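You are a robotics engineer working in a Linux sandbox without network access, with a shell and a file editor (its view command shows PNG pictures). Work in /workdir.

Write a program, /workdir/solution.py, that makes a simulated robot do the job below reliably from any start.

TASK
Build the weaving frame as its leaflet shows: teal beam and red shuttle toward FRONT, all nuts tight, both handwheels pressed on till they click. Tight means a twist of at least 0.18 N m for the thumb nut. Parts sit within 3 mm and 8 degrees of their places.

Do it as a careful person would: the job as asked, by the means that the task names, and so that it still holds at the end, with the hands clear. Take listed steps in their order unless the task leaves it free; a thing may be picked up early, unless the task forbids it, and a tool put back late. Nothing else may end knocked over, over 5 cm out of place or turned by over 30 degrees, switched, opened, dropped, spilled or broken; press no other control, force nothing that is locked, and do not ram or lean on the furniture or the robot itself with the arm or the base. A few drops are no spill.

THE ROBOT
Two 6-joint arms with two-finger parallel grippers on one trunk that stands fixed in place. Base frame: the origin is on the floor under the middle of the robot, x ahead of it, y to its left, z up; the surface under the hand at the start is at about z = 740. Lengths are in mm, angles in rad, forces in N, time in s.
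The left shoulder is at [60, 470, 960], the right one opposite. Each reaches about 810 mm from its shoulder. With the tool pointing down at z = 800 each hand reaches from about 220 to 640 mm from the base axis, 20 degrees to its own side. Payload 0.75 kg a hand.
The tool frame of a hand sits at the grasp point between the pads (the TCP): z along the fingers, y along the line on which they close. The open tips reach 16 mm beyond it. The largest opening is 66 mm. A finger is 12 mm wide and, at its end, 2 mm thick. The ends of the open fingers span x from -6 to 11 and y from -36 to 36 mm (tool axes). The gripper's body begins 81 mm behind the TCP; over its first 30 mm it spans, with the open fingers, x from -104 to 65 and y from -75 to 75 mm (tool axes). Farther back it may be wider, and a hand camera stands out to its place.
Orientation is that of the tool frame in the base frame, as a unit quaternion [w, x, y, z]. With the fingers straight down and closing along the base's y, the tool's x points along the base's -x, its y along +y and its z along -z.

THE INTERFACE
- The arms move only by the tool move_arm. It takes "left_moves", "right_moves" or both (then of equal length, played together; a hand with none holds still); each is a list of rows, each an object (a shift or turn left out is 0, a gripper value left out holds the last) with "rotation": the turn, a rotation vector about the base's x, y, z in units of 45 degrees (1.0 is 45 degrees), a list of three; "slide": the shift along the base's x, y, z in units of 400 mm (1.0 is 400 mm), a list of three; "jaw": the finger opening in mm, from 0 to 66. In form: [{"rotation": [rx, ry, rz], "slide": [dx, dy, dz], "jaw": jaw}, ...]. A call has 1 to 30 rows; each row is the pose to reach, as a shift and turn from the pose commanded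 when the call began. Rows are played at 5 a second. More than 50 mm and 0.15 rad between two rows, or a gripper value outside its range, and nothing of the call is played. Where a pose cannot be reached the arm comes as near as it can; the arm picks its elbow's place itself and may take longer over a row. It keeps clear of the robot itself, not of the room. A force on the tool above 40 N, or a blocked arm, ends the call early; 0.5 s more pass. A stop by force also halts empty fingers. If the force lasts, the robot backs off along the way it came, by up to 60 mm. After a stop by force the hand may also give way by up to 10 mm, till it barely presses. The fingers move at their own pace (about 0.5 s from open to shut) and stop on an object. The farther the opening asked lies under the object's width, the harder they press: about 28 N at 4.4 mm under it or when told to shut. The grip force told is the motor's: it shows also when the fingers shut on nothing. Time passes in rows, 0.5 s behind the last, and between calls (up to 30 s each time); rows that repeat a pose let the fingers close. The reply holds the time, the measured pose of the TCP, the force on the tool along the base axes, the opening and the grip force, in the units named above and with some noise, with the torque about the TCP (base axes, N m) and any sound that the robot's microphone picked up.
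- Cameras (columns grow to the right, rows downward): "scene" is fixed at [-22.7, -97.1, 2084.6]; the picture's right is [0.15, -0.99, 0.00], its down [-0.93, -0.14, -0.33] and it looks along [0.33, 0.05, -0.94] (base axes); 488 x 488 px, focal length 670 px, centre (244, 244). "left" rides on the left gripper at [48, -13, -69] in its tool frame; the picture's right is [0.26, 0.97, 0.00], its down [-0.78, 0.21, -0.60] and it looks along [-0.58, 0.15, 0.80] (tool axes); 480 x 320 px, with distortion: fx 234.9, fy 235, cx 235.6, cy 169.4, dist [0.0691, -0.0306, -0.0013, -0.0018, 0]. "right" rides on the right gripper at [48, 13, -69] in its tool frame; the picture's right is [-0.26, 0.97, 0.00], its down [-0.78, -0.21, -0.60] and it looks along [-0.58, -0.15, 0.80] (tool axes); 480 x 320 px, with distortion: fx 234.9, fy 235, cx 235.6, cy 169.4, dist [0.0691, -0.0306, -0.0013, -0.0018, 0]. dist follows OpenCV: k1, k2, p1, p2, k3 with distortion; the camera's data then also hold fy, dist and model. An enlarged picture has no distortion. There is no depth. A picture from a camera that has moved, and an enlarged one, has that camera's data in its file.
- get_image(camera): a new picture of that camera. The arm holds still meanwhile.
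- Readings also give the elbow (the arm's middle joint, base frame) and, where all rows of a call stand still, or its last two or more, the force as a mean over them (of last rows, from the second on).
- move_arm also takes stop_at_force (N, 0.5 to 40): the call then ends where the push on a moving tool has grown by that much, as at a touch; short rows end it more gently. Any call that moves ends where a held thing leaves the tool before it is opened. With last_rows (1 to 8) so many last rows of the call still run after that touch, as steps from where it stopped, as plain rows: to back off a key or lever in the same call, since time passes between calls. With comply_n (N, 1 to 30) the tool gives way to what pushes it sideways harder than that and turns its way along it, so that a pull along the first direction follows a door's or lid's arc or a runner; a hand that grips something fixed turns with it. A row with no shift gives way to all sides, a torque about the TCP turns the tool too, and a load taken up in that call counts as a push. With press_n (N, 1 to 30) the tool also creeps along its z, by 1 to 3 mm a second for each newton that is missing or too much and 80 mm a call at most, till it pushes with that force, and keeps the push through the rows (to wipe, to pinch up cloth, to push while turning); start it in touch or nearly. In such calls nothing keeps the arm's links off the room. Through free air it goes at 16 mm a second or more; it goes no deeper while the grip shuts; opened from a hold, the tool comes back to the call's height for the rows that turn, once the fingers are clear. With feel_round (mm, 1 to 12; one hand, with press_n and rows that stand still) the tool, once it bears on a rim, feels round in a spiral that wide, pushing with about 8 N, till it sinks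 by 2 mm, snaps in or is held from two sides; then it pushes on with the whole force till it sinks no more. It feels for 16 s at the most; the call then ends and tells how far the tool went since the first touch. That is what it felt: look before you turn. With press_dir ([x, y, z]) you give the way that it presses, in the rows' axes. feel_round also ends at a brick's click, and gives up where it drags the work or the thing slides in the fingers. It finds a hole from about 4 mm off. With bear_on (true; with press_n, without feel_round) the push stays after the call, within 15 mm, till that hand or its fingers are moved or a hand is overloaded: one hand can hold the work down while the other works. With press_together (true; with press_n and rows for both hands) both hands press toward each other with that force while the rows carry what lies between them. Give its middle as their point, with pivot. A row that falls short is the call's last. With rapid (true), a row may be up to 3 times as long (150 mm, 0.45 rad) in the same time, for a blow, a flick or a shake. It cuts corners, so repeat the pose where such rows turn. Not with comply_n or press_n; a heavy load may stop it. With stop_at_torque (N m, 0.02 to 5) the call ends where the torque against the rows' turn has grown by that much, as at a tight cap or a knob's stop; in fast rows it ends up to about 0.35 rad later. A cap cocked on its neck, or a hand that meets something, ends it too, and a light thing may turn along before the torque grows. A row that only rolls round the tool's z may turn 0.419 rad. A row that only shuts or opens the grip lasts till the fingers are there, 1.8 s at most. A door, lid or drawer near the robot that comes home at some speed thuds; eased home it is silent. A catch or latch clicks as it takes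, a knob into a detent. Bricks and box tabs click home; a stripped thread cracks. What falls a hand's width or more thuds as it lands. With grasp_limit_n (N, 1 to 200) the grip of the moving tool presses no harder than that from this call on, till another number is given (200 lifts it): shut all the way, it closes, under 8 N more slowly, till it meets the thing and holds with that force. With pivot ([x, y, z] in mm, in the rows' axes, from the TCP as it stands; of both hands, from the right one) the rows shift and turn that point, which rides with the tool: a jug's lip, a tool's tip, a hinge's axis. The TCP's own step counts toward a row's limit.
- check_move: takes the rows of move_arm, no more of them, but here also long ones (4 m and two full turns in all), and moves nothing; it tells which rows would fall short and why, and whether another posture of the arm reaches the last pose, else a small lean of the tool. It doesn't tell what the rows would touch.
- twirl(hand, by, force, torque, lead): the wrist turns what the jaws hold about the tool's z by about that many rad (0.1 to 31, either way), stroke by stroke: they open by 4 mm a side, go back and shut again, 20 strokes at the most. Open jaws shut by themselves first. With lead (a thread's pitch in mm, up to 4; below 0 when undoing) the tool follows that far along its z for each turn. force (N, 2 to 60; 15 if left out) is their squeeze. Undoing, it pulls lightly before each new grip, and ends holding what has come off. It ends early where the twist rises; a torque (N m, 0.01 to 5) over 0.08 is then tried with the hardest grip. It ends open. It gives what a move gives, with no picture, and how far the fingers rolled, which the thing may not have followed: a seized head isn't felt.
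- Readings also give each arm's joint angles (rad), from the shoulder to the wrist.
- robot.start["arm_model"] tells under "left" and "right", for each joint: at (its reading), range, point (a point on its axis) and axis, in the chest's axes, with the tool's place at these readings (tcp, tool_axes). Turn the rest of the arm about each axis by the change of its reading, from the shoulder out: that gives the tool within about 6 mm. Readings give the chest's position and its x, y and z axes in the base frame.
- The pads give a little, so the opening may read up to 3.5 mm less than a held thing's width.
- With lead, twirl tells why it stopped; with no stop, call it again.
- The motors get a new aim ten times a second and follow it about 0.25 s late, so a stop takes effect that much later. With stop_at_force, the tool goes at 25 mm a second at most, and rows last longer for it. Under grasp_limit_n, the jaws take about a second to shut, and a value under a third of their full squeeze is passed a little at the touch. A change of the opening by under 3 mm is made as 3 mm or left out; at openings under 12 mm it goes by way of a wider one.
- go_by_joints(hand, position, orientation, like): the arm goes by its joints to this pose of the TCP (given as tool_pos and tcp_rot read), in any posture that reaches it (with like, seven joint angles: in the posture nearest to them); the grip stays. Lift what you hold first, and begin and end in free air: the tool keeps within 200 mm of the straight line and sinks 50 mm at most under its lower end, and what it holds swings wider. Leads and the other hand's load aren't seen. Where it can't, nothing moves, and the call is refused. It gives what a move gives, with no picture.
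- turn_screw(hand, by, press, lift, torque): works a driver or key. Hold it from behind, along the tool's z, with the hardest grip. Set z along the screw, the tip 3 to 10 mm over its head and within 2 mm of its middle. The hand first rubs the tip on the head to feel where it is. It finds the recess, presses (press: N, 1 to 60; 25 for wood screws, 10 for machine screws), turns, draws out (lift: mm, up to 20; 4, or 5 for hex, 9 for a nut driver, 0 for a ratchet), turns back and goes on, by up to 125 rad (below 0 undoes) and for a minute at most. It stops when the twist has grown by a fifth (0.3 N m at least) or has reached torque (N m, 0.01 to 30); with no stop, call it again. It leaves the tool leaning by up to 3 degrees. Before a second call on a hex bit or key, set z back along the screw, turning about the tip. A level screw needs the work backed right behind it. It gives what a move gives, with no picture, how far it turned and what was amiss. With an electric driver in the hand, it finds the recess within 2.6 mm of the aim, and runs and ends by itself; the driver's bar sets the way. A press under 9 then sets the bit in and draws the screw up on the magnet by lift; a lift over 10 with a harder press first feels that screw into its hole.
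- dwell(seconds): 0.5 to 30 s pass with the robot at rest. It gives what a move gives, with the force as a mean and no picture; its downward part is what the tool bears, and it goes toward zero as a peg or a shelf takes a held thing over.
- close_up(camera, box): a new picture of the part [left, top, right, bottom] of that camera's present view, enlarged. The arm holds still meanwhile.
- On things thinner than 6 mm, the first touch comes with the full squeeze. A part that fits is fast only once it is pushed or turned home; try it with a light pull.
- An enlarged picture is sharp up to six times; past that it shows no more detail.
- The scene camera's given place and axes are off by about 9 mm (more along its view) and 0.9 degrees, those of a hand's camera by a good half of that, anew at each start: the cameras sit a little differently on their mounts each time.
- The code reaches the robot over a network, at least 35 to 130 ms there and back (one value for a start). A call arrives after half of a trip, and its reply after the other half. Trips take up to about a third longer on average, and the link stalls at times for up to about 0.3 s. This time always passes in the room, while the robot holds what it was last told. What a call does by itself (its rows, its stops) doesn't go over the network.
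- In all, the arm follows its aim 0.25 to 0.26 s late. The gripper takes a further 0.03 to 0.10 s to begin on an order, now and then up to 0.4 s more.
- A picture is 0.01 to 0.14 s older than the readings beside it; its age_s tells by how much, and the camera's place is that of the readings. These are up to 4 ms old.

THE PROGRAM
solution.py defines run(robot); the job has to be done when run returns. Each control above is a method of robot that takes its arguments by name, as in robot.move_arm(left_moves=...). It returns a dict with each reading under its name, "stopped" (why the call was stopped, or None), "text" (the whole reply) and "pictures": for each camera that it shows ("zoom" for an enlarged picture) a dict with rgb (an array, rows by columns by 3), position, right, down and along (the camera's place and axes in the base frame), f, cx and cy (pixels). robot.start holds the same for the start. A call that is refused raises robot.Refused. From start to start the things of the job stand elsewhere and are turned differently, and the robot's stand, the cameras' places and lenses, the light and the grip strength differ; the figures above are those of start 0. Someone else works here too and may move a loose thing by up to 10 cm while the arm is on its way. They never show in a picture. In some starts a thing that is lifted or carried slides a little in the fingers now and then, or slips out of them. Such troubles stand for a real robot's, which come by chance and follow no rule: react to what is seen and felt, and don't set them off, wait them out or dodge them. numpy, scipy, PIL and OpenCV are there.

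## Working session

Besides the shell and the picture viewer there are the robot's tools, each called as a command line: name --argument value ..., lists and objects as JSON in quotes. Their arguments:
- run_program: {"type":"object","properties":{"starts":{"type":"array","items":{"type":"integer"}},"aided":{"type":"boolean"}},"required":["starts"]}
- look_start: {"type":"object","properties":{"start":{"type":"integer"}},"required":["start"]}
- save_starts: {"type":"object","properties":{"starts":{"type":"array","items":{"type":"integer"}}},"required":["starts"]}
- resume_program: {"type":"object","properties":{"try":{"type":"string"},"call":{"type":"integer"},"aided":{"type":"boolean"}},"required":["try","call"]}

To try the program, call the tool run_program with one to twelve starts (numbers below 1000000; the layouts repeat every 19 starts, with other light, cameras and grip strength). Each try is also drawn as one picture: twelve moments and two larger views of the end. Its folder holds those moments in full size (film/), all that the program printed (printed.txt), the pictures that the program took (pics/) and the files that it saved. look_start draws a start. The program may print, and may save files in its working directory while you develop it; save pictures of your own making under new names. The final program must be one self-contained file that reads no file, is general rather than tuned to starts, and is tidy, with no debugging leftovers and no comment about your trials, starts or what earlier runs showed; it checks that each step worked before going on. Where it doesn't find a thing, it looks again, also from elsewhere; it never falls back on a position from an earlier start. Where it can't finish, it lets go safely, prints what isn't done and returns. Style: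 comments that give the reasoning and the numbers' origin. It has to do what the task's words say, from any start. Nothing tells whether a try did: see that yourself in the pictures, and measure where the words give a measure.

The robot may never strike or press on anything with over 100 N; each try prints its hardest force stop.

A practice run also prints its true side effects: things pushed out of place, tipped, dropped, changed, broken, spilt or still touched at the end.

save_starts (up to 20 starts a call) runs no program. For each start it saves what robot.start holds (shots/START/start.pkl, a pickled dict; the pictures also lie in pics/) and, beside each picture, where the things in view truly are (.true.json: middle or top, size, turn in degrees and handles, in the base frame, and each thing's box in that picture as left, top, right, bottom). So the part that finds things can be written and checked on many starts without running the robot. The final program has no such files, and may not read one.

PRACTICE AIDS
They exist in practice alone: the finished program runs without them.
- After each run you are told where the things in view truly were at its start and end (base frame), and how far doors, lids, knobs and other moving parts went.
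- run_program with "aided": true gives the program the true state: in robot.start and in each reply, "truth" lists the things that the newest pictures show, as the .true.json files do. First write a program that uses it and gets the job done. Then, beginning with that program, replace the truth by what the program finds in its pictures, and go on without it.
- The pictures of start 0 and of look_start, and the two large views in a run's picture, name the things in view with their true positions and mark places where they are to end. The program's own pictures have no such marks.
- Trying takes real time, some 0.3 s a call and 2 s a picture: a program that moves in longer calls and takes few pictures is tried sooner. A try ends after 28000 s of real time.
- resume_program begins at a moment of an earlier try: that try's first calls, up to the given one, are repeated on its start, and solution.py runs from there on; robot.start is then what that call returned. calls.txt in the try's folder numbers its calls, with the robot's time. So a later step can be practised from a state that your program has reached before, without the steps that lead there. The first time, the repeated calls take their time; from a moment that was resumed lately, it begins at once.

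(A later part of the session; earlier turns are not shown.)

```bash
cd /workdir; ls; cat mk.sh; wc -l src/*.py; ls runs 2>/dev/null | tail -20
```

```text
dev
mk.sh
mont.py
pics
runs
shots
solution.py
src
start0
#!/bin/bash
# development build: sources + log helper + an experiment
cd /workdir; cat src/*.py dev/devlog.py $@ > solution.py
    82 src/a_geometry.py
    97 src/b_solids.py
   100 src/b_things.py
   124 src/c_kinematics.py
   293 src/d_edges.py
   233 src/e_locate.py
    96 src/f_room.py
   216 src/g_search.py
   341 src/h_arm.py
   268 src/i_bench.py
   266 src/j_grasps.py
   462 src/k_handling.py
   231 src/l_fastening.py
   286 src/m_dragging.py
   263 src/n_job.py
  3358 total
059_start69
059_start71
060_start76
060_start77
060_start78
060_start79
060_start80
060_start81
060_start82
060_start83
060_start84
060_start85
060_start86
060_start87
061_start76
061_start77
061_start82
061_start83
061_start84
061_start87
```

```bash
cd /workdir; cat src/k_handling.py
```

```text
# ======================================================================================
# Taking parts, setting them down and putting them in.
# ======================================================================================

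FRAME_SEEN = 0.6  # from afar; a frame that is off along its long edges reaches 0.5
BEARING = 7.0  # N upward; in free air the reading stays within 4 N
# The heights over its seat at which a part can catch on the frame: on the studs' tips, on
# the sides' tops with its shoulders, and on the rims of its slots.
CATCHES = {"side": (66,), "teal beam": (27, 20), "cream beam": (27, 20), "cap": (21, 6),
           "nut": (9,), "heddle": (34, 27), "shuttle": (20, 12), "shed stick": (20, 12)}
# A part that stays lower than this, even when rubbed about, is past its catches: it binds, or a
# finger bears on something. Let go, it drops. Lifted, a side would take the frame up with it.
DROPS = {"side": 54, "teal beam": 8, "cream beam": 8}
# A slat's middle hangs so far below its ends, and has 1 mm of play between the sides. If it is
# off by more, a shoulder goes down the slot and stays on its floor.
SLATS, BEAMS = {"heddle": 6, "shuttle": 8, "shed stick": 8}, ("teal beam", "cream beam")
LONG = (*SLATS, *BEAMS)


def perches(name, place):
    """Its seat, and the poses at which a long part stays if it does not get there: on top of both
    sides, which stand 140 mm apart, or with one end on a side or one shoulder in a slot."""
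    rim = CATCHES[name][-1]
    rests = [(0, rim)] + [(2.5, SLATS.get(name))] * (name in SLATS)
    return place @ np.array([pose(), shift(z=rim)] + [shift(y=tip * off, z=rise / 2) @ spin(EX, tip * rise / 140)
                                                      for off, rise in rests for tip in (1, -1)])


def doubt_at_rest(part, mm=2.0):
    """The longer a lying part is, the less it can be tilted from how it was last seen."""
    half, axes = (part.shape.high - part.shape.low) / 2, part.T[:3, :3]
    tilts = mm * np.minimum(1.5 * DEG, 0.6 / np.hypot(np.roll(half, 1), np.roll(half, 2)))
    spread = doubt_of(mm, mm / 2, 0, mm)
    spread[3:, 3:] += axes * tilts ** 2 @ axes.T
    return spread


def twin_like(name, T, like):
    """Of the poses that are the same as T for that part, the one nearest to another."""
    twins = GRASPS[name].twins if name in GRASPS else [pose()]
    if len(twins) > 2:  # round
        axis = unit(turn_of(twins[1]))
        return T @ spin(axis, turn_of(inverse(T) @ like) @ axis)
    return min(T @ twins, key=lambda twin: size_of(gap(twin, like))[1])


class Handling(Bench):
    def __init__(self, robot):
        super().__init__(robot)
        self.seats = [Seat(step, *seat) for step, seats in enumerate(STEPS) for seat in seats]
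        self.rng = np.random.default_rng(0)
        self.grudges = collections.Counter()  # added costs of the grasps that have failed
        self.suspicions = collections.Counter()  # how often each part has been in doubt
        self.looked_into = []  # places on the mat that have seemed odd
        self.balks = []  # the arm, the seat and the frame's pose wherever a part did not go in
        self.bad_handles = []  # places on the frame where it could not be taken

    @property
    def frame(self):
        return [self.base] + [seat.part for seat in self.seats if seat.part is not None]

    @property
    def loose(self):
        return [part for part in self.parts[1:] if part.seat is None]

    @property
    def aboard(self):
        """The loose parts that lie on the base, and go where it goes."""
        return [part for part in self.loose if part.holder is None and part.T is not None
                and (np.abs(carry(inverse(self.base.T), part.middle)[:2]) < (115, 86)).all()]

    def put_frame(self, T):
        motion = T @ inverse(self.base.T)
        for part in self.frame + self.aboard:
            part.T = motion @ part.T

    def haunts(self, name):
        """A part that is lost may have stayed at a seat to which it was brought."""
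        places = [self.base.T @ shift(y=-6 * (name == "wheel")) @ seat.last_held
                  for seat in self.seats if seat.name == name and seat.tried and seat.part is None]
        return super().haunts(name) + (list(perches(name, places[0])) if places and name in LONG else places)

    def at_seat(self, part, seat):
        """Whether a part sits in a seat; a nut may be anywhere on its stud, a wheel on its stub."""
        off = (inverse(self.base.T @ seat.T) @ part.world)[:3, 3]
        play = {"nut": EZ * np.clip(off[2], 0, 9), "wheel": EY * np.clip(off[1], -13, 0)}
        place = self.base.T @ pose(play.get(part.name, 0 * EZ)) @ seat.T
        return apart(part.shape, part.world, twin_like(part.name, place, part.world)) < 4

    def put_in(self, part, seat):
        part.seat, seat.part, seat.done = seat, part, part.name != "nut"
        if seat.done:
            part.T = twin_like(part.name, self.base.T @ seat.T, part.T)

    def unseat(self, part):
        if part.seat is not None:
            part.seat.part, part.seat.done, part.seat = None, False, None

    def measure(self, group, views, spread, tries=12, enough=ENOUGH):
        """Fits a group of things in the views; if they show poorly, then also from poses
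        round about. Returns whether they showed."""
        start = [thing.world for thing in group]
        best = (-np.inf, 0, start)
        for k in range(tries + 1):
            wide = spread * (4 if k else 1)
            off = self.rng.multivariate_normal(np.zeros(6), wide) * min(k, 0.5 + k / 8)
            motion = nudge(start[0], off) @ inverse(start[0])
            poses, _, merit = fit(group, views, self.things, wide, (6.0, 3.0, 1.5),
                                  [motion @ T for T in start], start=start[0])
            if len(group) == 1:
                poses[0] = twin_like(group[0].name, poses[0], start[0])
            # An unlikely pose has to agree with the pictures clearly better than a likely one.
            off = gap(start[0], poses[0])
            score = merit - 0.04 * (k > 0) - min(0.008 * off @ np.linalg.solve(spread, off), 0.12)
            best = max(best, (score, merit, poses), key=lambda entry: entry[0])
            if best[1] > SURE - 0.02 * k:
                break
        log('  measure', group[0].name, len(group), 'tries', k, best[1], gap(start[0], best[2][0]) * [1, 1, 1, 1e3, 1e3, 1e3])  #DEV
        if best[1] > enough:
            for thing, T in zip(group, best[2]):
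                thing.T = T if thing.holder is None else inverse(thing.holder.tool) @ T
        return best[1] > enough

    def measure_load(self, arm, views, doubt=1.0, enough=ENOUGH):
        """A held part may slide between the fingers and swing about their closing line; else
        they keep it in their middle and square to their faces. Returns whether it showed."""
        part, before, axes = arm.load, arm.load.T, arm.tool[:3, :3]
        grasp = GRASPS[part.name].poses[part.grasp] @ pose(PINCH)
        part.T = nudge(pose(PINCH), gap(pose(PINCH), part.T @ grasp) * (1, 0, 1, 0, 1, 0)) @ inverse(grasp)
        lever = part.world[:3, 3] - carry(arm.tool, PINCH)
        slopes = np.block([[axes, np.cross(axes.T, lever).T], [np.zeros((3, 3)), axes]])
        # A nut's tilt hardly shows, and its weight has no lever to swing it. A slat lies flat
        # between the pads.
        swings = [0.5, 0.7, 1.0] if part.name == "nut" else [0.02, 3.0, 0.6] if part.name in SLATS else [1.5, 3.0, 1.0]
        spread = slopes @ np.diag(np.r_[1.5, 0.5, 1.5, np.array(swings) * DEG] ** 2) @ slopes.T
        if not self.measure([part], views, spread * doubt ** 2, int(12 * doubt ** 2), enough):
            part.T = before
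            return False
        part.grasp, twin = GRASPS[part.name].nearest(inverse(part.T), part.grasp)
        part.T = part.T @ twin
        return True

    def check_load(self, arm, views, enough=ENOUGH):
        if not self.measure_load(arm, views, enough=enough):
            raise Trouble(f"the {arm.load.name} does not show in the hand", arm.load)

    def measure_frame(self, view):
        """From close by, many of the frame's edges are wood on wood and do not show."""
        return self.measure(self.frame, [view], doubt_of(0.7, 0.15, 0.04, 0.3), 0, enough=0.4)

    def find_frame(self, *arms):
        """Steps back for a view of the whole frame, and searches for it if it has moved."""
        last, views = self.base.T, []
        riders = [(part, inverse(last) @ part.T) for part in self.frame[1:]]
        rest = [thing for thing in self.things if thing not in self.frame + self.aboard]
        for distance, heading in ((240, None), (300, 45), (300, -45), (380, 0)):
            for arm in arms or self.nearest_arms(self.base.middle):
                view = self.view_of(arm, self.base.middle, distance, heading)
                if view is not None:
                    views.append(view)
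                    break
            else:
                continue
            best = try_at(self.base, last, views, rest, 1, riders)
            if best[0] < FRAME_SEEN:
                places = [shift(x, y) @ last for x, y in itertools.product((-26, 0, 26), repeat=2)]
                places += [T for T in likely_places("base", views, rest, self.heights(self.parts), 2)
                           if T[:3, 0] @ last[:3, 0] > 0]
                for rough in (1.8, 1):
                    tries = sorted((try_at(self.base, T, views, rest, rough, riders) for T in places),
                                   key=lambda pair: -pair[0])
                    best, places = tries[0], [T for _, T in tries[:3]]
            log('  frame', best[0], gap(last, best[1]) * [1, 1, 1, 1e3, 1e3, 1e3])  #DEV
            if best[0] > (FRAME_SEEN if len(views) < 3 else ENOUGH):
                self.put_frame(flat(*best[1][:2, 3], 0, yaw_of(best[1])))
                self.measure_frame(view)
                return
        raise Trouble("the frame is not to be found", self.base)

    def check_mat(self, view):
        """Someone else may have put a part where the mat is taken to be bare."""
        taken = cv2.dilate(np.uint8(covered(view, view.stage(self.things))), np.ones((15, 15))) > 0
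        red, _, blue = cv2.split(cv2.GaussianBlur(view.rgb, (0, 0), 1.2))
        # In deep shade the mat is no longer blue, but it does not turn warm.
        odd = covered(view, [(Thing("mat's top", MAT_TOP), pose())]) & ~taken & (red > 1.05 * blue + 8)
        spots = on_level(view, np.argwhere(cv2.erode(np.uint8(odd), np.ones((7, 7))))[:, ::-1], 0.0)
        for place in self.looked_into:
            spots = spots[np.linalg.norm(spots - place, axis=1) > 30]
        area = (view.depth(spots) ** 2).sum() / view.f ** 2
        log('  odd', area)  #DEV
        if area > 200:  # mm², two fifths of a nut
            self.looked_into.append(spots[np.linalg.norm(spots - np.median(spots, 0), axis=1).argmin()])
            raise Trouble("something unknown lies on the mat", place=self.looked_into[-1])

    def reach_for(self, arm, thing, grasp):
        """Brings the open fingers down round a thing that was just measured. The shoulder
        sticks and then slips, now and then too far; then the hand comes in anew."""
        goal = thing.T @ grasp
        for within in (2.5, 3.0, 4.0):
            arm.line(backed_off(goal, 25), backed_off(goal, 9), pace=14)
            for off in (5, 1.3, 0.3, 0.3):
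                if off > 1 or size_of(gap(arm.tool @ pose(PINCH), goal @ pose(PINCH)))[0] > 1.3:
                    arm.steer(backed_off(goal, off), PINCH)
            miss = carry(inverse(goal) @ arm.tool, PINCH) - PINCH
            log('  reached', miss)  #DEV
            if np.linalg.norm(miss) < within:
                return
        raise Trouble(f"the fingers did not get round the {thing.name}", thing)

    def take(self, move):
        arm, part = move.arm, move.part
        part.T = planned = part.T @ move.twin
        opening = squeeze((part.T @ move.grasp)[None], move.width, self.heights([part]))[1][0]
        self.travel(arm, arm.model.joints(backed_off(part.T @ move.grasp, HOVER)), opening)
        view = arm.look()
        if not self.measure([part], [view], doubt_at_rest(part)):
            raise Trouble(f"the {part.name} is not where it was", part)
        self.check_mat(view)
        if apart(part.shape, planned, part.T) > 6:
            raise Trouble(f"the {part.name} lies otherwise than planned for")
        self.reach_for(arm, part, move.grasp)
        lying = inverse(arm.tool) @ part.T
        arm.grip(0)
        log('  gripped', arm.opening, move.width)  #DEV
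        # The tips may come down on the shuttle's yarn, which is 4.5 mm thicker than its wood.
        if not -4.5 < arm.opening - move.width < 3 + 3 * (part.name == "shuttle"):
            raise Trouble(f"the fingers shut to {arm.opening} mm on the {part.name}", part)
        part.T, part.grasp, part.holder, arm.load = lying, move.number, arm, part
        if not (part.name == "wheel" and move.seat is not None and self.at_seat(part, move.seat)):
            arm.line(shift(z=35) @ arm.tool, pace=12)
            self.check_load(arm, [arm.look()])

    def release(self, arm, opening):
        part = arm.load
        if part is not None:
            part.T, part.holder, arm.load = part.world, None, None
        arm.grip(max(opening, arm.opening + 4.5))

    def let_go(self, arm, opening):
        self.release(arm, opening)
        arm.line(backed_off(arm.tool, 12), backed_off(arm.tool, HOVER), pace=12)

    def best_twin(self, arm, goal, back=np.zeros(3)):
        """The twin of a goal that suits the load as it lies in the hand, and the opening with
        which to let go there. The load comes from so far back."""
        part, grasps = arm.load, GRASPS[arm.load.name]
        goals, heights = goal @ grasps.twins, self.heights()
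        tools = goals @ inverse(part.T)
        for judged in (tools, goals @ grasps.poses[part.grasp]):
            cost, openings = squeeze(judged, grasps.widths[part.grasp], heights)
            cost += np.maximum(strain(arm, judged), strain(arm, pose(back) @ judged))
            cost += 0.1 * np.abs(arm.model.joints(tools) - arm.q).max(1)
            cost[~(bearable(arm, tools, heights) & bearable(arm, pose(back) @ tools, heights))] = np.inf
            if part.name == "nut":  # the first stroke has to be long enough to start the thread
                cost -= 0.3 * arm.side * arm.model.joints(tools)[:, 5]
            if np.isfinite(cost.min()):
                return goals[cost.argmin()], openings[cost.argmin()]
        raise Trouble(f"as it lies in the hand, the {part.name} cannot be set down as planned")

    def lower(self, arm, goal, point, end, stride=2.5):
        """Steers the load down till a point of it is at that height over its goal, or till it
        bears on something. Returns the height at which it stays."""
        at, target = carry(arm.load.T, point), carry(goal, point)
        off = carry(arm.tool, at) - target
        owed = 0.0  # how far the arm has fallen behind; friction alone accounts for up to 8 mm
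        for _ in range(60):
            if off[2] < end + 0.5 or arm.force[2] > BEARING or owed > (11 if arm.force[2] > 3 else 20):
                break
            step = min(stride / max(np.linalg.norm(off[:2]), 1), off[2] - end + 0.7)
            arm.steer(shift(z=off[2] - step) @ goal @ inverse(arm.load.T), at)
            before, off = off, carry(arm.tool, at) - target
            owed = max(owed + 0.8 * step - (before - off)[2], 0)
        log('  lowered', off[2], 'of', end, 'owed', owed, gap(arm.load.world, goal) * [1, 1, 1, 1e3, 1e3, 1e3], arm.force)  #DEV
        return off[2]

    def park(self, move):
        arm, part = move.arm, move.part
        goal, opening = self.best_twin(arm, move.goal)
        self.travel(arm, arm.model.joints(shift(z=30) @ goal @ inverse(part.T)))
        view = arm.look()
        self.measure_load(arm, [view])
        self.check_mat(view)
        goal = twin_like(part.name, goal, part.world)
        arm.line(shift(z=4) @ goal @ inverse(part.T), pace=12)
        self.lower(arm, goal, part.shape.middle, 0.5)
        self.let_go(arm, opening)
        part.T = goal if part.name in LONG else lay(part.name, part.T, self.heights([part]))
        if not self.measure([part], [arm.look()], doubt_at_rest(part, 2.5)):
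            raise Trouble(f"the {part.name} is not where it was set down", part)

    def watch(self, arm, goal):
        """A hand's camera sees a slat that it holds only edge-on, so the other one comes to
        look at it from the side, where nothing hides its goal. Returns whether it could."""
        other, tool = arm.other, goal @ inverse(arm.load.T)
        q, poses, cost = self.side_views(other, arm.load, shift(z=12) @ goal,
                                         [(Thing("body", BODY), tool), arm.riders(tool)[0]])
        free = (other.off_other_arm(q) > 130) & (other.off_other(poses, other.outline()) > 60)
        log('  watch', free.sum(), cost[free][:1])  #DEV
        if free.any():
            self.travel(other, q[free][0], WIDEST, alone=False)
        return free.any()

    def measure_both(self, arm, watched):
        """Measures the frame and the load over it. Returns whether the frame showed."""
        views = [arm.other.look()] if watched else []
        views.append(arm.look())
        shows = [self.measure_frame(view) for view in views]
        if watched and all(shows):
            # The cameras differ by half a millimetre; the frame brings them to agree.
            seen = fit(self.frame, views[:1], self.things, doubt_of(0.7, 0.3, 0.04, 0.3), (3.0, 1.5))
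            views[0].T = self.base.T @ inverse(seen[0][0]) @ views[0].T
        # Against the frame, wood shows poorly, and the fit of a slat strays to other long edges;
        # so it has to be clearly better than no change.
        still = fit([arm.load], views, self.things, doubt_of(0.2, 0.2, 0.05, 0.1), (2.5, 1.5))[2]
        if arm.load.name in SLATS and still > 0.25:
            self.measure_load(arm, views, enough=max(still + 0.04, 0.42))
        else:
            self.check_load(arm, views, 0.38)
        return any(shows)

    def hover(self, arm, goal, height):
        """Takes the load straight up to a height over its goal, and only then squares it."""
        part = arm.load
        tool = shift(z=height) @ goal @ inverse(part.T)
        low = carry(part.world, part.shape.corners)[:, 2].min() - carry(goal, part.shape.corners)[:, 2].min()
        if low < height:
            arm.line(shift(z=height + 5 - low) @ arm.tool, pace=10)
        arm.line(shift(z=5) @ tool, tool, pace=12)
        if size_of(gap(arm.tool, tool))[0] > 8 and arm.home_in(shift(z=3) @ tool, 4) > 8:
            raise Trouble(f"the {arm.name} arm does not get the {part.name} over its place")

    def guided(self, part, goal):
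        """Past a catch the frame itself guides a part, and knows better than the cameras. The
        goal, moved to where the part is in the ways that are settled."""
        off, axes = gap(goal, part.world), self.base.T[:3, :3]
        passed = [catch > off[2] + 2.5 for catch in CATCHES[part.name]]
        settled = (passed[-1] or passed[0] and part.name == "cap", passed[0] and part.name not in SLATS, 0)
        aside = axes @ (np.clip(off[:3] @ axes, -4, 4) * settled)
        return nudge(goal, np.r_[aside, 0, 0, np.clip(off[5], -0.05, 0.05) * passed[-1]])

    def slide_in(self, arm, goal):
        """Slides a slat that stands on a shoulder to and fro, farther each time, till it drops.
        Returns its height. With one end down, the hand may be as little as 2 mm too high."""
        part = arm.load
        height = part.world[2, 3] - goal[2, 3]
        for by, low_enough in ((4, 1.3), (-8, 1.3), (12, 2.5), (-15, 2.5)):
            if height > low_enough:
                arm.slide(part.T[:3, 3], by * self.base.T[:3, 1])
                here = shift(z=goal[2, 3] - part.world[2, 3]) @ part.world
                height = self.lower(arm, here, np.zeros(3), 0, 2.0)
        return height

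    def sink(self, arm, goal, depth):
        """Lowers the load to a height over its goal, feeling for the way where it catches.
        Returns whether it got there. The hand's height tells, however the load has swung."""
        part = arm.load
        for _ in range(4):
            height = self.lower(arm, self.guided(part, goal), np.zeros(3), depth, 2.0)
            if part.name in SLATS and depth == 0 and height < SLATS[part.name] + 2:
                height = self.slide_in(arm, goal)
            if height < max(depth + 1.5, 2.5):
                return True
            # A nut sinks too little to be felt, and what is jammed only needs a small shake.
            if part.name == "nut" or not arm.feel_in(part.T[:3, 3], -EZ, 1 / max(part.shape.radius, 45),
                                                     1 if height < DROPS.get(part.name, 0) - 2 else 3):
                break
        return False

    def insert(self, move):
        """Lowers the load into its seat, with a look after each place where it can catch.
        Returns the opening with which to let go, and the arm that has the better view."""
        arm, part, seat = move.arm, move.part, move.seat
        catches, floor = CATCHES[part.name], LET_GO["nut"] * (part.name == "nut")
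        goal, opening = self.best_twin(arm, self.base.T @ seat.last_held)
        place = shift(z=-LET_GO.get(part.name, 0)) @ inverse(self.base.T) @ goal
        over = shift(z=catches[0] + 20) @ place @ inverse(part.T)
        self.travel(arm, arm.model.joints(self.base.T @ over))
        watched, stalled, failures = False, False, 0
        for peck in range(24):
            if not watched and (failures == 3 or peck == 0 and part.name in SLATS):
                watched = self.watch(arm, self.base.T @ place)
            # The hand and its load may hide nearly all of the frame.
            shows = self.measure_both(arm, watched)
            if not shows and peck == 0:
                self.find_frame(arm)
                self.travel(arm, arm.model.joints(self.base.T @ over))
                watched = watched and self.watch(arm, self.base.T @ place)
                shows = self.measure_both(arm, watched)
            if not shows and watched:
                raise Trouble("the frame is not where it was", self.base)
            goal = twin_like(part.name, self.base.T @ place, part.world)
            goal = nudge(goal, _LOG.get('inject', np.zeros(6)))  #DEV
            height = part.world[2, 3] - goal[2, 3]
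            tilted = apart(part.shape, part.world, shift(z=height) @ self.guided(part, goal)) > 3
            if part.name in LONG:  # with both ends in their slots, it cannot go astray
                tilted &= height + STUD_Y * abs(part.world[2, 1]) > catches[-1] - 2
            log('  peck', peck, 'height', height, tilted, gap(part.world, goal) * [1, 1, 1, 1e3, 1e3, 1e3])  #DEV
            if part.name == "nut" and height < floor + 1.5 and not tilted:
                return opening, arm
            if peck == 0 or tilted or stalled:
                failures += peck > 0
                if failures > 8:
                    break
                # What the cameras cannot tell is found by trying to the side, spread evenly.
                aside = 0.6 * np.sqrt(failures) * np.exp(2.4j * failures)
                goal = shift(aside.real, aside.imag) @ goal
                if not bearable(arm, np.array([shift(z=floor) @ goal @ inverse(part.T)]), self.heights())[0]:
                    raise Trouble(f"the {part.name} has turned too far in the fingers")
                height = catches[0] + 7
                self.hover(arm, goal, height)
            depth = max([catch - 4.5 for catch in catches if catch < height + 2.5], default=0)
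            free = 4 + SLATS.get(part.name, 0)  # down to here, nothing is in its way
            if depth == 0 and height > free + 6:
                arm.line(shift(z=free) @ self.guided(part, goal) @ inverse(part.T), pace=8)
            # A long part that keeps catching with one end is put in by feel alone.
            if depth < floor + 3 or failures > 1 and part.name in LONG:
                depth = floor
            stalled = not self.sink(arm, goal, depth)
            # A cap that stays 6 mm high is taken to stand on its tongue, the first three times.
            drops = part.world[2, 3] - goal[2, 3] < DROPS.get(part.name, 8 * (failures > 2))
            if depth == 0 and not stalled or stalled and drops and part.name != "nut":
                return opening, arm.other if watched else arm
        raise Trouble(f"the {part.name} does not go in", part)

    def sits(self, part, seat, views):
        """Whether these views show a part in a seat."""
        part.T = goal = twin_like(part.name, self.base.T @ seat.T, part.T)
        if part.name in LONG:
            # Its long edges agree in part even when it is perched; so those poses compete.
            poses = perches(part.name, goal)
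            merits = np.array([[fit([part], [view], self.things, doubt_of(1.2, 0.8, 0.3, 0.8), (3.0, 1.5), [T])[2]
                                for T in poses] for view in views])
            seated, *others = merits.sum(0)
            part.T = poses[merits.sum(0).argmax()]
            log('  SEATED?', part.name, merits.round(2).tolist())  #DEV
            return merits[:, 0].max() > 0.42 and seated > max(others) + 0.16 - 0.04 * len(views)
        shows = self.measure([part], views, doubt_at_rest(part, 1.2) + doubt_of(0, 1.3, 0, 0))
        log('  SEATED?', part.name, shows, apart(part.shape, part.T, goal), gap(goal, part.T) * [1, 1, 1, 1e3, 1e3, 1e3])  #DEV
        if not (shows and apart(part.shape, part.T, goal) < 4):
            return False
        part.T = goal
        return True

    def confirm(self, arm, part, seat):
        """Looks whether a part that was let go sits in its seat: from where an arm is, if one
        is given, and from elsewhere if need be."""
        long, views = part.name in LONG, []
        for k, heading in enumerate((None,) * (arm is not None) + (60, -60, 0)):
            if k == 1 + long:  # the frame itself may have been moved
                self.find_frame()
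            if heading is None:
                view = arm.look()
            else:
                view = self.look_across(part, views) if long else self.look_at(part.middle, 150, heading)
            if view is not None:
                self.measure_frame(view)
                views = views * long + [view]
                if self.sits(part, seat, views):
                    return None if part.seat else self.put_in(part, seat)
        self.unseat(part)
        raise Trouble(f"the {part.name} does not sit in its place", part)
```

```bash
cd /workdir; cat src/n_job.py; cat src/b_things.py
```

```text
# ======================================================================================
# The job: the leaflet's steps in their order, and carrying on when one goes wrong.
# ======================================================================================

PATIENCE = 12  # so many steps may fail with no further part getting done


class Job(Dragging):
    def __init__(self, robot):
        super().__init__(robot)
        self.settled = False  # whether the frame stands where it is to stand for the next part

    def places_for(self, part, heights, count):
        """Parking places. They stay the same from plan to plan, so that a relay keeps to its way."""
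        return parking_places(part.name, heights, self.base.T, np.random.default_rng(self.failures), count)

    @property
    def due(self):
        """The seats of the present step that are not done."""
        waiting = [seat for seat in self.seats if not seat.done]
        return [seat for seat in waiting if seat.step == waiting[0].step]

    def best_move(self, relays):
        """The cheapest move toward a due seat, or None. A part in the hand comes first, and
        parts near the frame are used up early, since they hem it in."""
        held = [part for part in self.loose if part.holder is not None]
        moves, places = [], {}
        for part in held or self.loose:
            seats = [seat for seat in self.due if seat.name == part.name and seat.part is None]
            seats = [seat for seat in seats if self.at_seat(part, seat)] or seats
            if not seats:
                continue
            if relays and part.name not in places:
                places[part.name] = self.places_for(part, self.heights(), 50)
            move = plan_move(self, part, seats, *places.get(part.name, ()))
            moves += [move] * bool(np.isfinite(move.cost))
        return min(moves, default=None, key=lambda move: move.cost + np.linalg.norm(
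            move.part.middle - self.base.middle) / 400)

    def clearing_move(self, part, tracks=()):
        """The cheapest move that parks a part away from the frame's tracks, or None."""
        swept = [(self.base.shape, T) for track in tracks for T in track]
        places, prices = self.places_for(part, self.heights([part], swept), 60)
        if not places:
            return None
        prices += [max(280 - abs(T[1, 3]), 0) / 100 for T in places]
        move = plan_move(self, part, [], places, prices)
        return move if np.isfinite(move.cost) else None

    def carry_out(self, move):
        arm, part, seat = move.arm, move.part, move.seat
        log('MOVE', part.name, arm.name, move.cost, 'to', seat.T[:2, 3] if seat else move.goal[:3, 3], 'lean', move.grasp[:3, 2])  #DEV
        self.grudges[part, arm, move.number] += 0.5  # should the move fail, another is tried
        if part.holder is None:
            self.take(move)
        if seat is None:
            self.park(move)
        else:
            seat.tried = True
            self.balks.append((arm, seat, self.base.T))
            self.fit_in(move)
            self.balks.pop()
        self.grudges[part, arm, move.number] -= 0.5

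    def fit_in(self, move):
        if move.part.name == "wheel":
            return self.push_on(move)
        opening, witness = self.insert(move)
        if move.part.name == "nut":
            return self.start_nut(move.arm, move.seat)
        self.let_go(move.arm, opening)
        self.confirm(witness, move.part, move.seat)

    def serves_at(self, T, blockers):
        """Whether a due seat can be served with the frame there and those parts out of the way."""
        kept = [part.T for part in self.parts]
        self.put_frame(T)
        for part in blockers:
            part.T = self.spare_pose(part)
        serves = bool(self.best_move(False) or self.best_move(True))
        for part, T in zip(self.parts, kept):
            part.T = T
        return serves

    def spare_pose(self, part):
        """A stand-in for the place where a part will be parked: by the nearer front corner."""
        return shift(*(np.array([-120, np.copysign(320, part.middle[1])]) - part.middle[:2])) @ part.T

    def make_way(self, stuck=(), thorough=False):
        """No part can go straight to its seat: relays one, clears the way or drags the frame."""
        planner, relay = DragPlanner(self, stuck), self.best_move(True)
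        # A drag ends some 4 mm and 2 degrees off its plan.
        errors = [np.zeros(6)] if thorough else [np.r_[4, 0, 0, 0, 0, yaw] for yaw in both(2 * DEG)]
        for stand in planner.stands(90 if thorough else 30):
            blockers = [part for k, part in enumerate(planner.movable) if stand.blockers & 2 << k]
            if not stand.legs:
                if relay is not None:
                    break
                continue
            heights = self.heights(self.frame + self.aboard + blockers)
            grips = [planner.grip_for(leg, heights) for leg in stand.legs]
            if None in grips or not all(self.serves_at(nudge(stand.T, error), blockers) for error in errors):
                continue
            tracks = [planner.track(leg) for leg in stand.legs]
            log('PLAN', [(round(t[-1, 0, 3]), round(t[-1, 1, 3]), round(yaw_of(t[-1]) / DEG)) for t in tracks], [p.name for p in blockers], stand.score)  #DEV
            if not blockers:
                self.settled = len(tracks) == 1
                return self.drag(*grips[0], tracks[0])
            move = next(filter(None, (self.clearing_move(part, tracks) for part in blockers)), None)
            return self.make_way((*stuck, *blockers), thorough) if move is None else self.carry_out(move)
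        if relay is not None:
            self.settled = True
            return self.carry_out(relay)
        if not thorough:
            return self.make_way(stuck, True)
        # A part that seems out of reach may lie otherwise than it is taken to.
        parts = [part for part in self.loose if any(seat.name == part.name for seat in self.due)]
        part = parts[self.failures // 2 % len(parts)]
        raise Trouble(f"no way to bring the {part.name} to its place", part)

    def advance(self):
        for seat in self.due:
            if seat.part is not None:
                return self.tighten(seat)
        move = self.best_move(False) or self.settled and self.best_move(True)
        self.settled = bool(move) and move.seat is None
        return self.carry_out(move) if move else self.make_way()

    def withdraw(self, arm):
        """Frees a hand that is down among the parts, and takes it up. Returns the place
        where it lost its load, if it did."""
        arm.ease()
        if np.linalg.norm(arm.force) > 8:
            arm.sense()
            arm.ease()
        part, place = arm.load, None
        if part is not None and arm.opening < GRASPS[part.name].widths[part.grasp] - 4.5:
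            place = part.middle * (1, 1, 0)
            part.T = part.holder = arm.load = None
        elif part is not None and part.name == "side" and any(
                (np.abs(carry(inverse(self.base.T @ seat.T), part.world[:3, 3])) < (5, 5, 54)).all()
                for seat in self.due):
            self.release(arm, 0)  # deep on its studs, it would take the frame up with it
        for k in range(3):
            if self.heights().clear(arm.tool[None], arm.outline(), 12.0)[0]:
                break
            if arm.load is None and k == 0:
                arm.grip(arm.opening + 8)
            arm.home_in(backed_off(arm.tool, HOVER), 8, 2)
        return place

    def take_stock(self, place, suspect=None):
        """Looks whether the parts round a place are where they were; those that are not, and a
        loose one that keeps giving trouble, count as lost. Returns the view."""
        view = self.look_at(place, 210)
        for part in self.parts[1:]:
            doubted = part is suspect or part.seat is None and part.T is not None and (
                np.linalg.norm((part.middle - place)[:2]) < 130)
            if not doubted or part.holder is not None or part.T is None:
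                continue
            lost = part is suspect and part.seat is None and (part.name == "cap" or self.suspicions[part] > 1)
            if not lost and not (view and self.measure([part], [view], doubt_at_rest(part), 6)):
                close = part.name != "cap" and self.look_at(part.middle, 170, 45)
                lost = not (close and self.measure([part], [close], doubt_of(3, 3, 6, 6), 30))
            if lost:
                self.unseat(part)
                part.T = None
        return view

    def recover(self, trouble):
        """Gets the hands clear and brings what is known of the bench up to date."""
        place, suspect = trouble.place, trouble.suspect
        for arm in sorted(self.arms, key=lambda arm: arm.load is None):
            lost = self.withdraw(arm)
            place = place if lost is None else lost
        self.find_frame()
        if suspect is not None and suspect.T is not None and suspect is not self.base:
            self.suspicions[suspect] += 1
            if suspect.holder is None:
                place = suspect.middle
            elif not self.find_load(suspect.holder) or self.suspicions[suspect] % 2 == 0:
                self.put_down(suspect.holder)  # a new grasp may do better
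        if place is None and self.aboard:  # what lies on the frame is apt to shift
            place = self.aboard[0].middle
        view = None if place is None else self.take_stock(place, suspect)
        self.find_all(self.parts, [view] * (view is not None), place)
        for part in self.frame[1:]:
            if not self.at_seat(part, part.seat):
                self.unseat(part)
        for part, seat in itertools.product(self.loose, self.due):
            # A wheel counts only once it has been heard to click.
            if (part.name == seat.name != "wheel" and part.holder is None and seat.part is None
                    and self.at_seat(part, seat)):
                self.put_in(part, seat)

    def find_load(self, arm):
        """Looks for a part that has swung far in the fingers, against a plain background."""
        self.rest(arm)
        return self.measure_load(arm, [arm.look()], 2.5)

    def inspect(self):
        """A last look at every part in its seat, from nearer by where it does not show."""
        self.find_frame()
        views = [self.look_at(self.base.middle + EZ * 30, 220, heading) for heading in (-50, 50)]
        views = [view for view in views if view is not None]
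        for seat in self.seats:
            if not self.sits(seat.part, seat, views):
                self.confirm(None, seat.part, seat)

    def build(self):
        """Returns whether the frame was finished."""
        trouble, most_done, patience = None, 0, PATIENCE
        for _ in range(200):
            try:
                if not self.surveyed:
                    self.survey()
                elif trouble is not None:
                    self.recover(trouble)
                trouble = None
                checkpoint(self)  #DEV
                if not self.due:
                    self.inspect()
                    return True
                self.advance()
            except (Trouble, ArithmeticError, LookupError, ValueError, self.robot.Refused) as error:
                print(f"Trouble: {error}.")
                log('TROUBLE', str(error), '' if isinstance(error, Trouble) else __import__('traceback').format_exc())  #DEV
                checkpoint(self)  #DEV
                trouble = error if isinstance(error, Trouble) else Trouble(str(error))
                self.failures += 1
                done = sum(seat.done for seat in self.seats)
                most_done, patience = max(most_done, done), PATIENCE if done > most_done else patience - 1
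                if patience == 0:
                    break
        return False

    def stand_down(self):
        """Sets down whatever the hands hold, and takes them away from the work."""
        for arm in sorted(self.arms, key=lambda arm: arm.load is not None):
            for step in (self.withdraw, self.put_down, self.rest):
                try:
                    step(arm)
                except Trouble as error:
                    print(f"Trouble: {error}.")

    def put_down(self, arm):
        if arm.load is not None:
            move = self.clearing_move(arm.load)
            if move is None:
                raise Trouble(f"there is no place to set the {arm.load.name} down")
            self.park(move)


def run(robot):
    job = Job(robot)
    job = Job(_Counted(robot)); _LOG['bench'] = job  #DEV
    job.unfold()
    finished = job.build()
    job.stand_down()
    undone = [seat.name for seat in job.seats if not seat.done]
    log('END', finished, undone)  #DEV
    print("The weaving frame is built." if finished else f"Not done: {', '.join(undone) or 'the last check'}.")

# The kit's sizes were measured in close pictures. The mat's frame has its origin in the
# middle of the mat's top, with x away from the robot; the base's x points away from FRONT.
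TABLE_Z, MAT_HALF, GRID_HALF = -9.0, np.array([169.0, 359.2]), np.array([160, 350])
BOARD, SIDE_HEIGHT, CAP_HEIGHT, NUT_HEIGHT, STUD_TOP = 16.0, 45.0, 12.0, 17.0, 82.0
STUD_X, STUD_Y = 95.0, 70.0
BEAM_X, STICK_X = 66.0, 30.0
SLOTS = [(0.0, 4.5, 17.0), (STICK_X, 3.5, 33.0), (BEAM_X, 6.5, 25.0)]  # x, half width, floor


def base_shape():
    def ring(inset, z):
        return [(a * (115 - inset), b * (86 - inset), z)
                for a, b in ((-1, -1), (1, -1), (1, 1), (-1, 1))]

    solids = [Solid([ring(0, 0), ring(0, BOARD - 1.2), ring(0.3, BOARD - 0.5), ring(1, BOARD)],
                    "board"), box((-108.8, -95), both(25), (BOARD, BOARD + 0.1), "label")]
    for x, y in itertools.product(both(STUD_X), both(STUD_Y)):
        solids += [lathe(2, [(BOARD, 2.9), (69, 2.9)], "mirror", (x, y, 0), 12),
                   lathe(2, [(69, 3), (STUD_TOP - 1, 3), (STUD_TOP, 2.1)], "steel", (x, y, 0), 12)]
    return Shape(solids)


def side_shape():
    limits = sorted([(x * s + w * t, floor if t < 0 else SIDE_HEIGHT)
                     for x, w, floor in SLOTS for s in {1, 1 - 2 * (x > 0)} for t in (-1, 1)])
    limits = [(-110, SIDE_HEIGHT)] + limits + [(110, 0)]
    solids = [box(both(110), both(10), (0, SLOTS[0][2]), "wood")]
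    solids += [box((a, b), both(10), (SLOTS[0][2], top), "wood")
               for (a, top), (b, _) in zip(limits, limits[1:]) if top > SLOTS[0][2]]
    return Shape(solids + [bore(x, SIDE_HEIGHT) for x in both(STUD_X)])


def bore(x, height):
    """A hole shows as a dark disc on both faces."""
    return lathe(2, [(-0.03, 3.6), (height + 0.03, 3.6)], "hole", (x, 0, 0), 12)


def beam_shape(colour):
    return Shape([lathe(1, [(-50, 14.6), (50, 14.6)], colour),
                  lathe(1, [(-59, 14), (59, 14)], "wood"),
                  lathe(1, [(-93.5, 6), (81, 6)], "wood")])


def slat_shape(half, height, drop, material, *more):
    """The heddle and the sticks rest on their ends; the middle hangs between the sides."""
    return Shape([box(both(half), both(80), (0, height), material),
                  box(both(half), both(59), (-drop, 0), material), *more])


def cradle_solids(x, y):
    return [box((x + a, x + b), (y + c, y + d), (0, top), "wood") for a, b, c, d, top in (
        (-26, 26, 9, 15, 12), (-26, 26, -15, -9, 12), (20.6, 26, -9, 9, 12), (-26, -20.6, -9, 9, 12),
        (-20.6, 20.6, -9, 9, 3))]


def mat_shape():
    """The mat with the holders that are fixed on it."""
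    solids = [box(both(MAT_HALF[0]), both(MAT_HALF[1]), (TABLE_Z, 0), "mat"),
              box((-65, 155), (277, 283), (0, 8), "wood"),
              box((-65, 155), (324, 338), (0, 8), "wood")]
    solids += cradle_solids(-134, -150) + cradle_solids(-134, -220)
    solids += [box((-92, 167), (y - 7, y + 7), (0, 24), "wood") for y in (-177, -315)]
    return Shape(solids)


SHAPES = {
    "base": base_shape(),
    "side": side_shape(),
    "teal beam": beam_shape("teal"),
    "cream beam": beam_shape("cream"),
    "cap": Shape([box((-13, 43), both(10), (0, CAP_HEIGHT), "walnut"),
                  box((23.5, 34.5), both(9), (-6, 0), "tongue"), bore(0, CAP_HEIGHT)]),
    "nut": Shape([lathe(2, [(4, 12.75), (15.8, 12.75)], "mirror"),
                  lathe(2, [(4.1, 11.8), (NUT_HEIGHT, 11.8)], "brass"),
                  lathe(2, [(0, 8), (4, 8)], "mirror", n=12),
                  lathe(2, [(-0.03, 3.2), (1, 3.2)], "hole", n=12)]),
    "wheel": Shape([lathe(1, [(-8, 18.4), (-6.5, 19.75), (6.5, 19.75), (8, 18.4)], "black", n=32),
                    lathe(1, [(0, 6.5), (8.03, 6.5)], "hole"),
                    lathe(1, [(-8.1, 8), (0, 8)], "brass")]),
    "heddle": slat_shape(4, 76, 6, "wood", box(both(4.02), both(60), (8, 64), "mirror")),
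    "shed stick": slat_shape(3, 23.5, 8, "walnut"),
    "shuttle": slat_shape(3, 23.5, 8, "wood", box(both(5.2), both(52.5), (-1, 18), "red")),
    "mat": mat_shape(),
    "table": Shape([box((-205, 420), (-420, 560), (-40, TABLE_Z), "table")]),
}

# The fingers, measured in the hands' own pictures: x along the tip, y outward from the
# gripping face, z along the tool. Their faces toe in by 0.1 rad, so they hold by the tips.
FINGER_TIP = 16.0
FINGER = [[(-1.56, 0, FINGER_TIP), (8.41, 0, FINGER_TIP), (8.41, 1.88, FINGER_TIP),
           (-1.56, 1.88, FINGER_TIP)],
          [(-17.85, 4.55, -30), (17.57, 4.55, -30), (17.57, 22.3, -30), (-17.85, 22.3, -30)]]
KNUCKLE = [FINGER[1], [(-25, 6, -45), (29.5, 6, -45), (29.5, 29, -45), (-25, 29, -45)],
           [(-25, 6, -56), (29.5, 6, -56), (29.5, 29, -56), (-25, 29, -56)]]


def fingers_shape(opening):
    return Shape([Solid((np.array(rings) + (0, opening / 2, 0)) * (1, side, 1), "finger")
                  for rings in (FINGER, KNUCKLE) for side in (-1, 1)])
```

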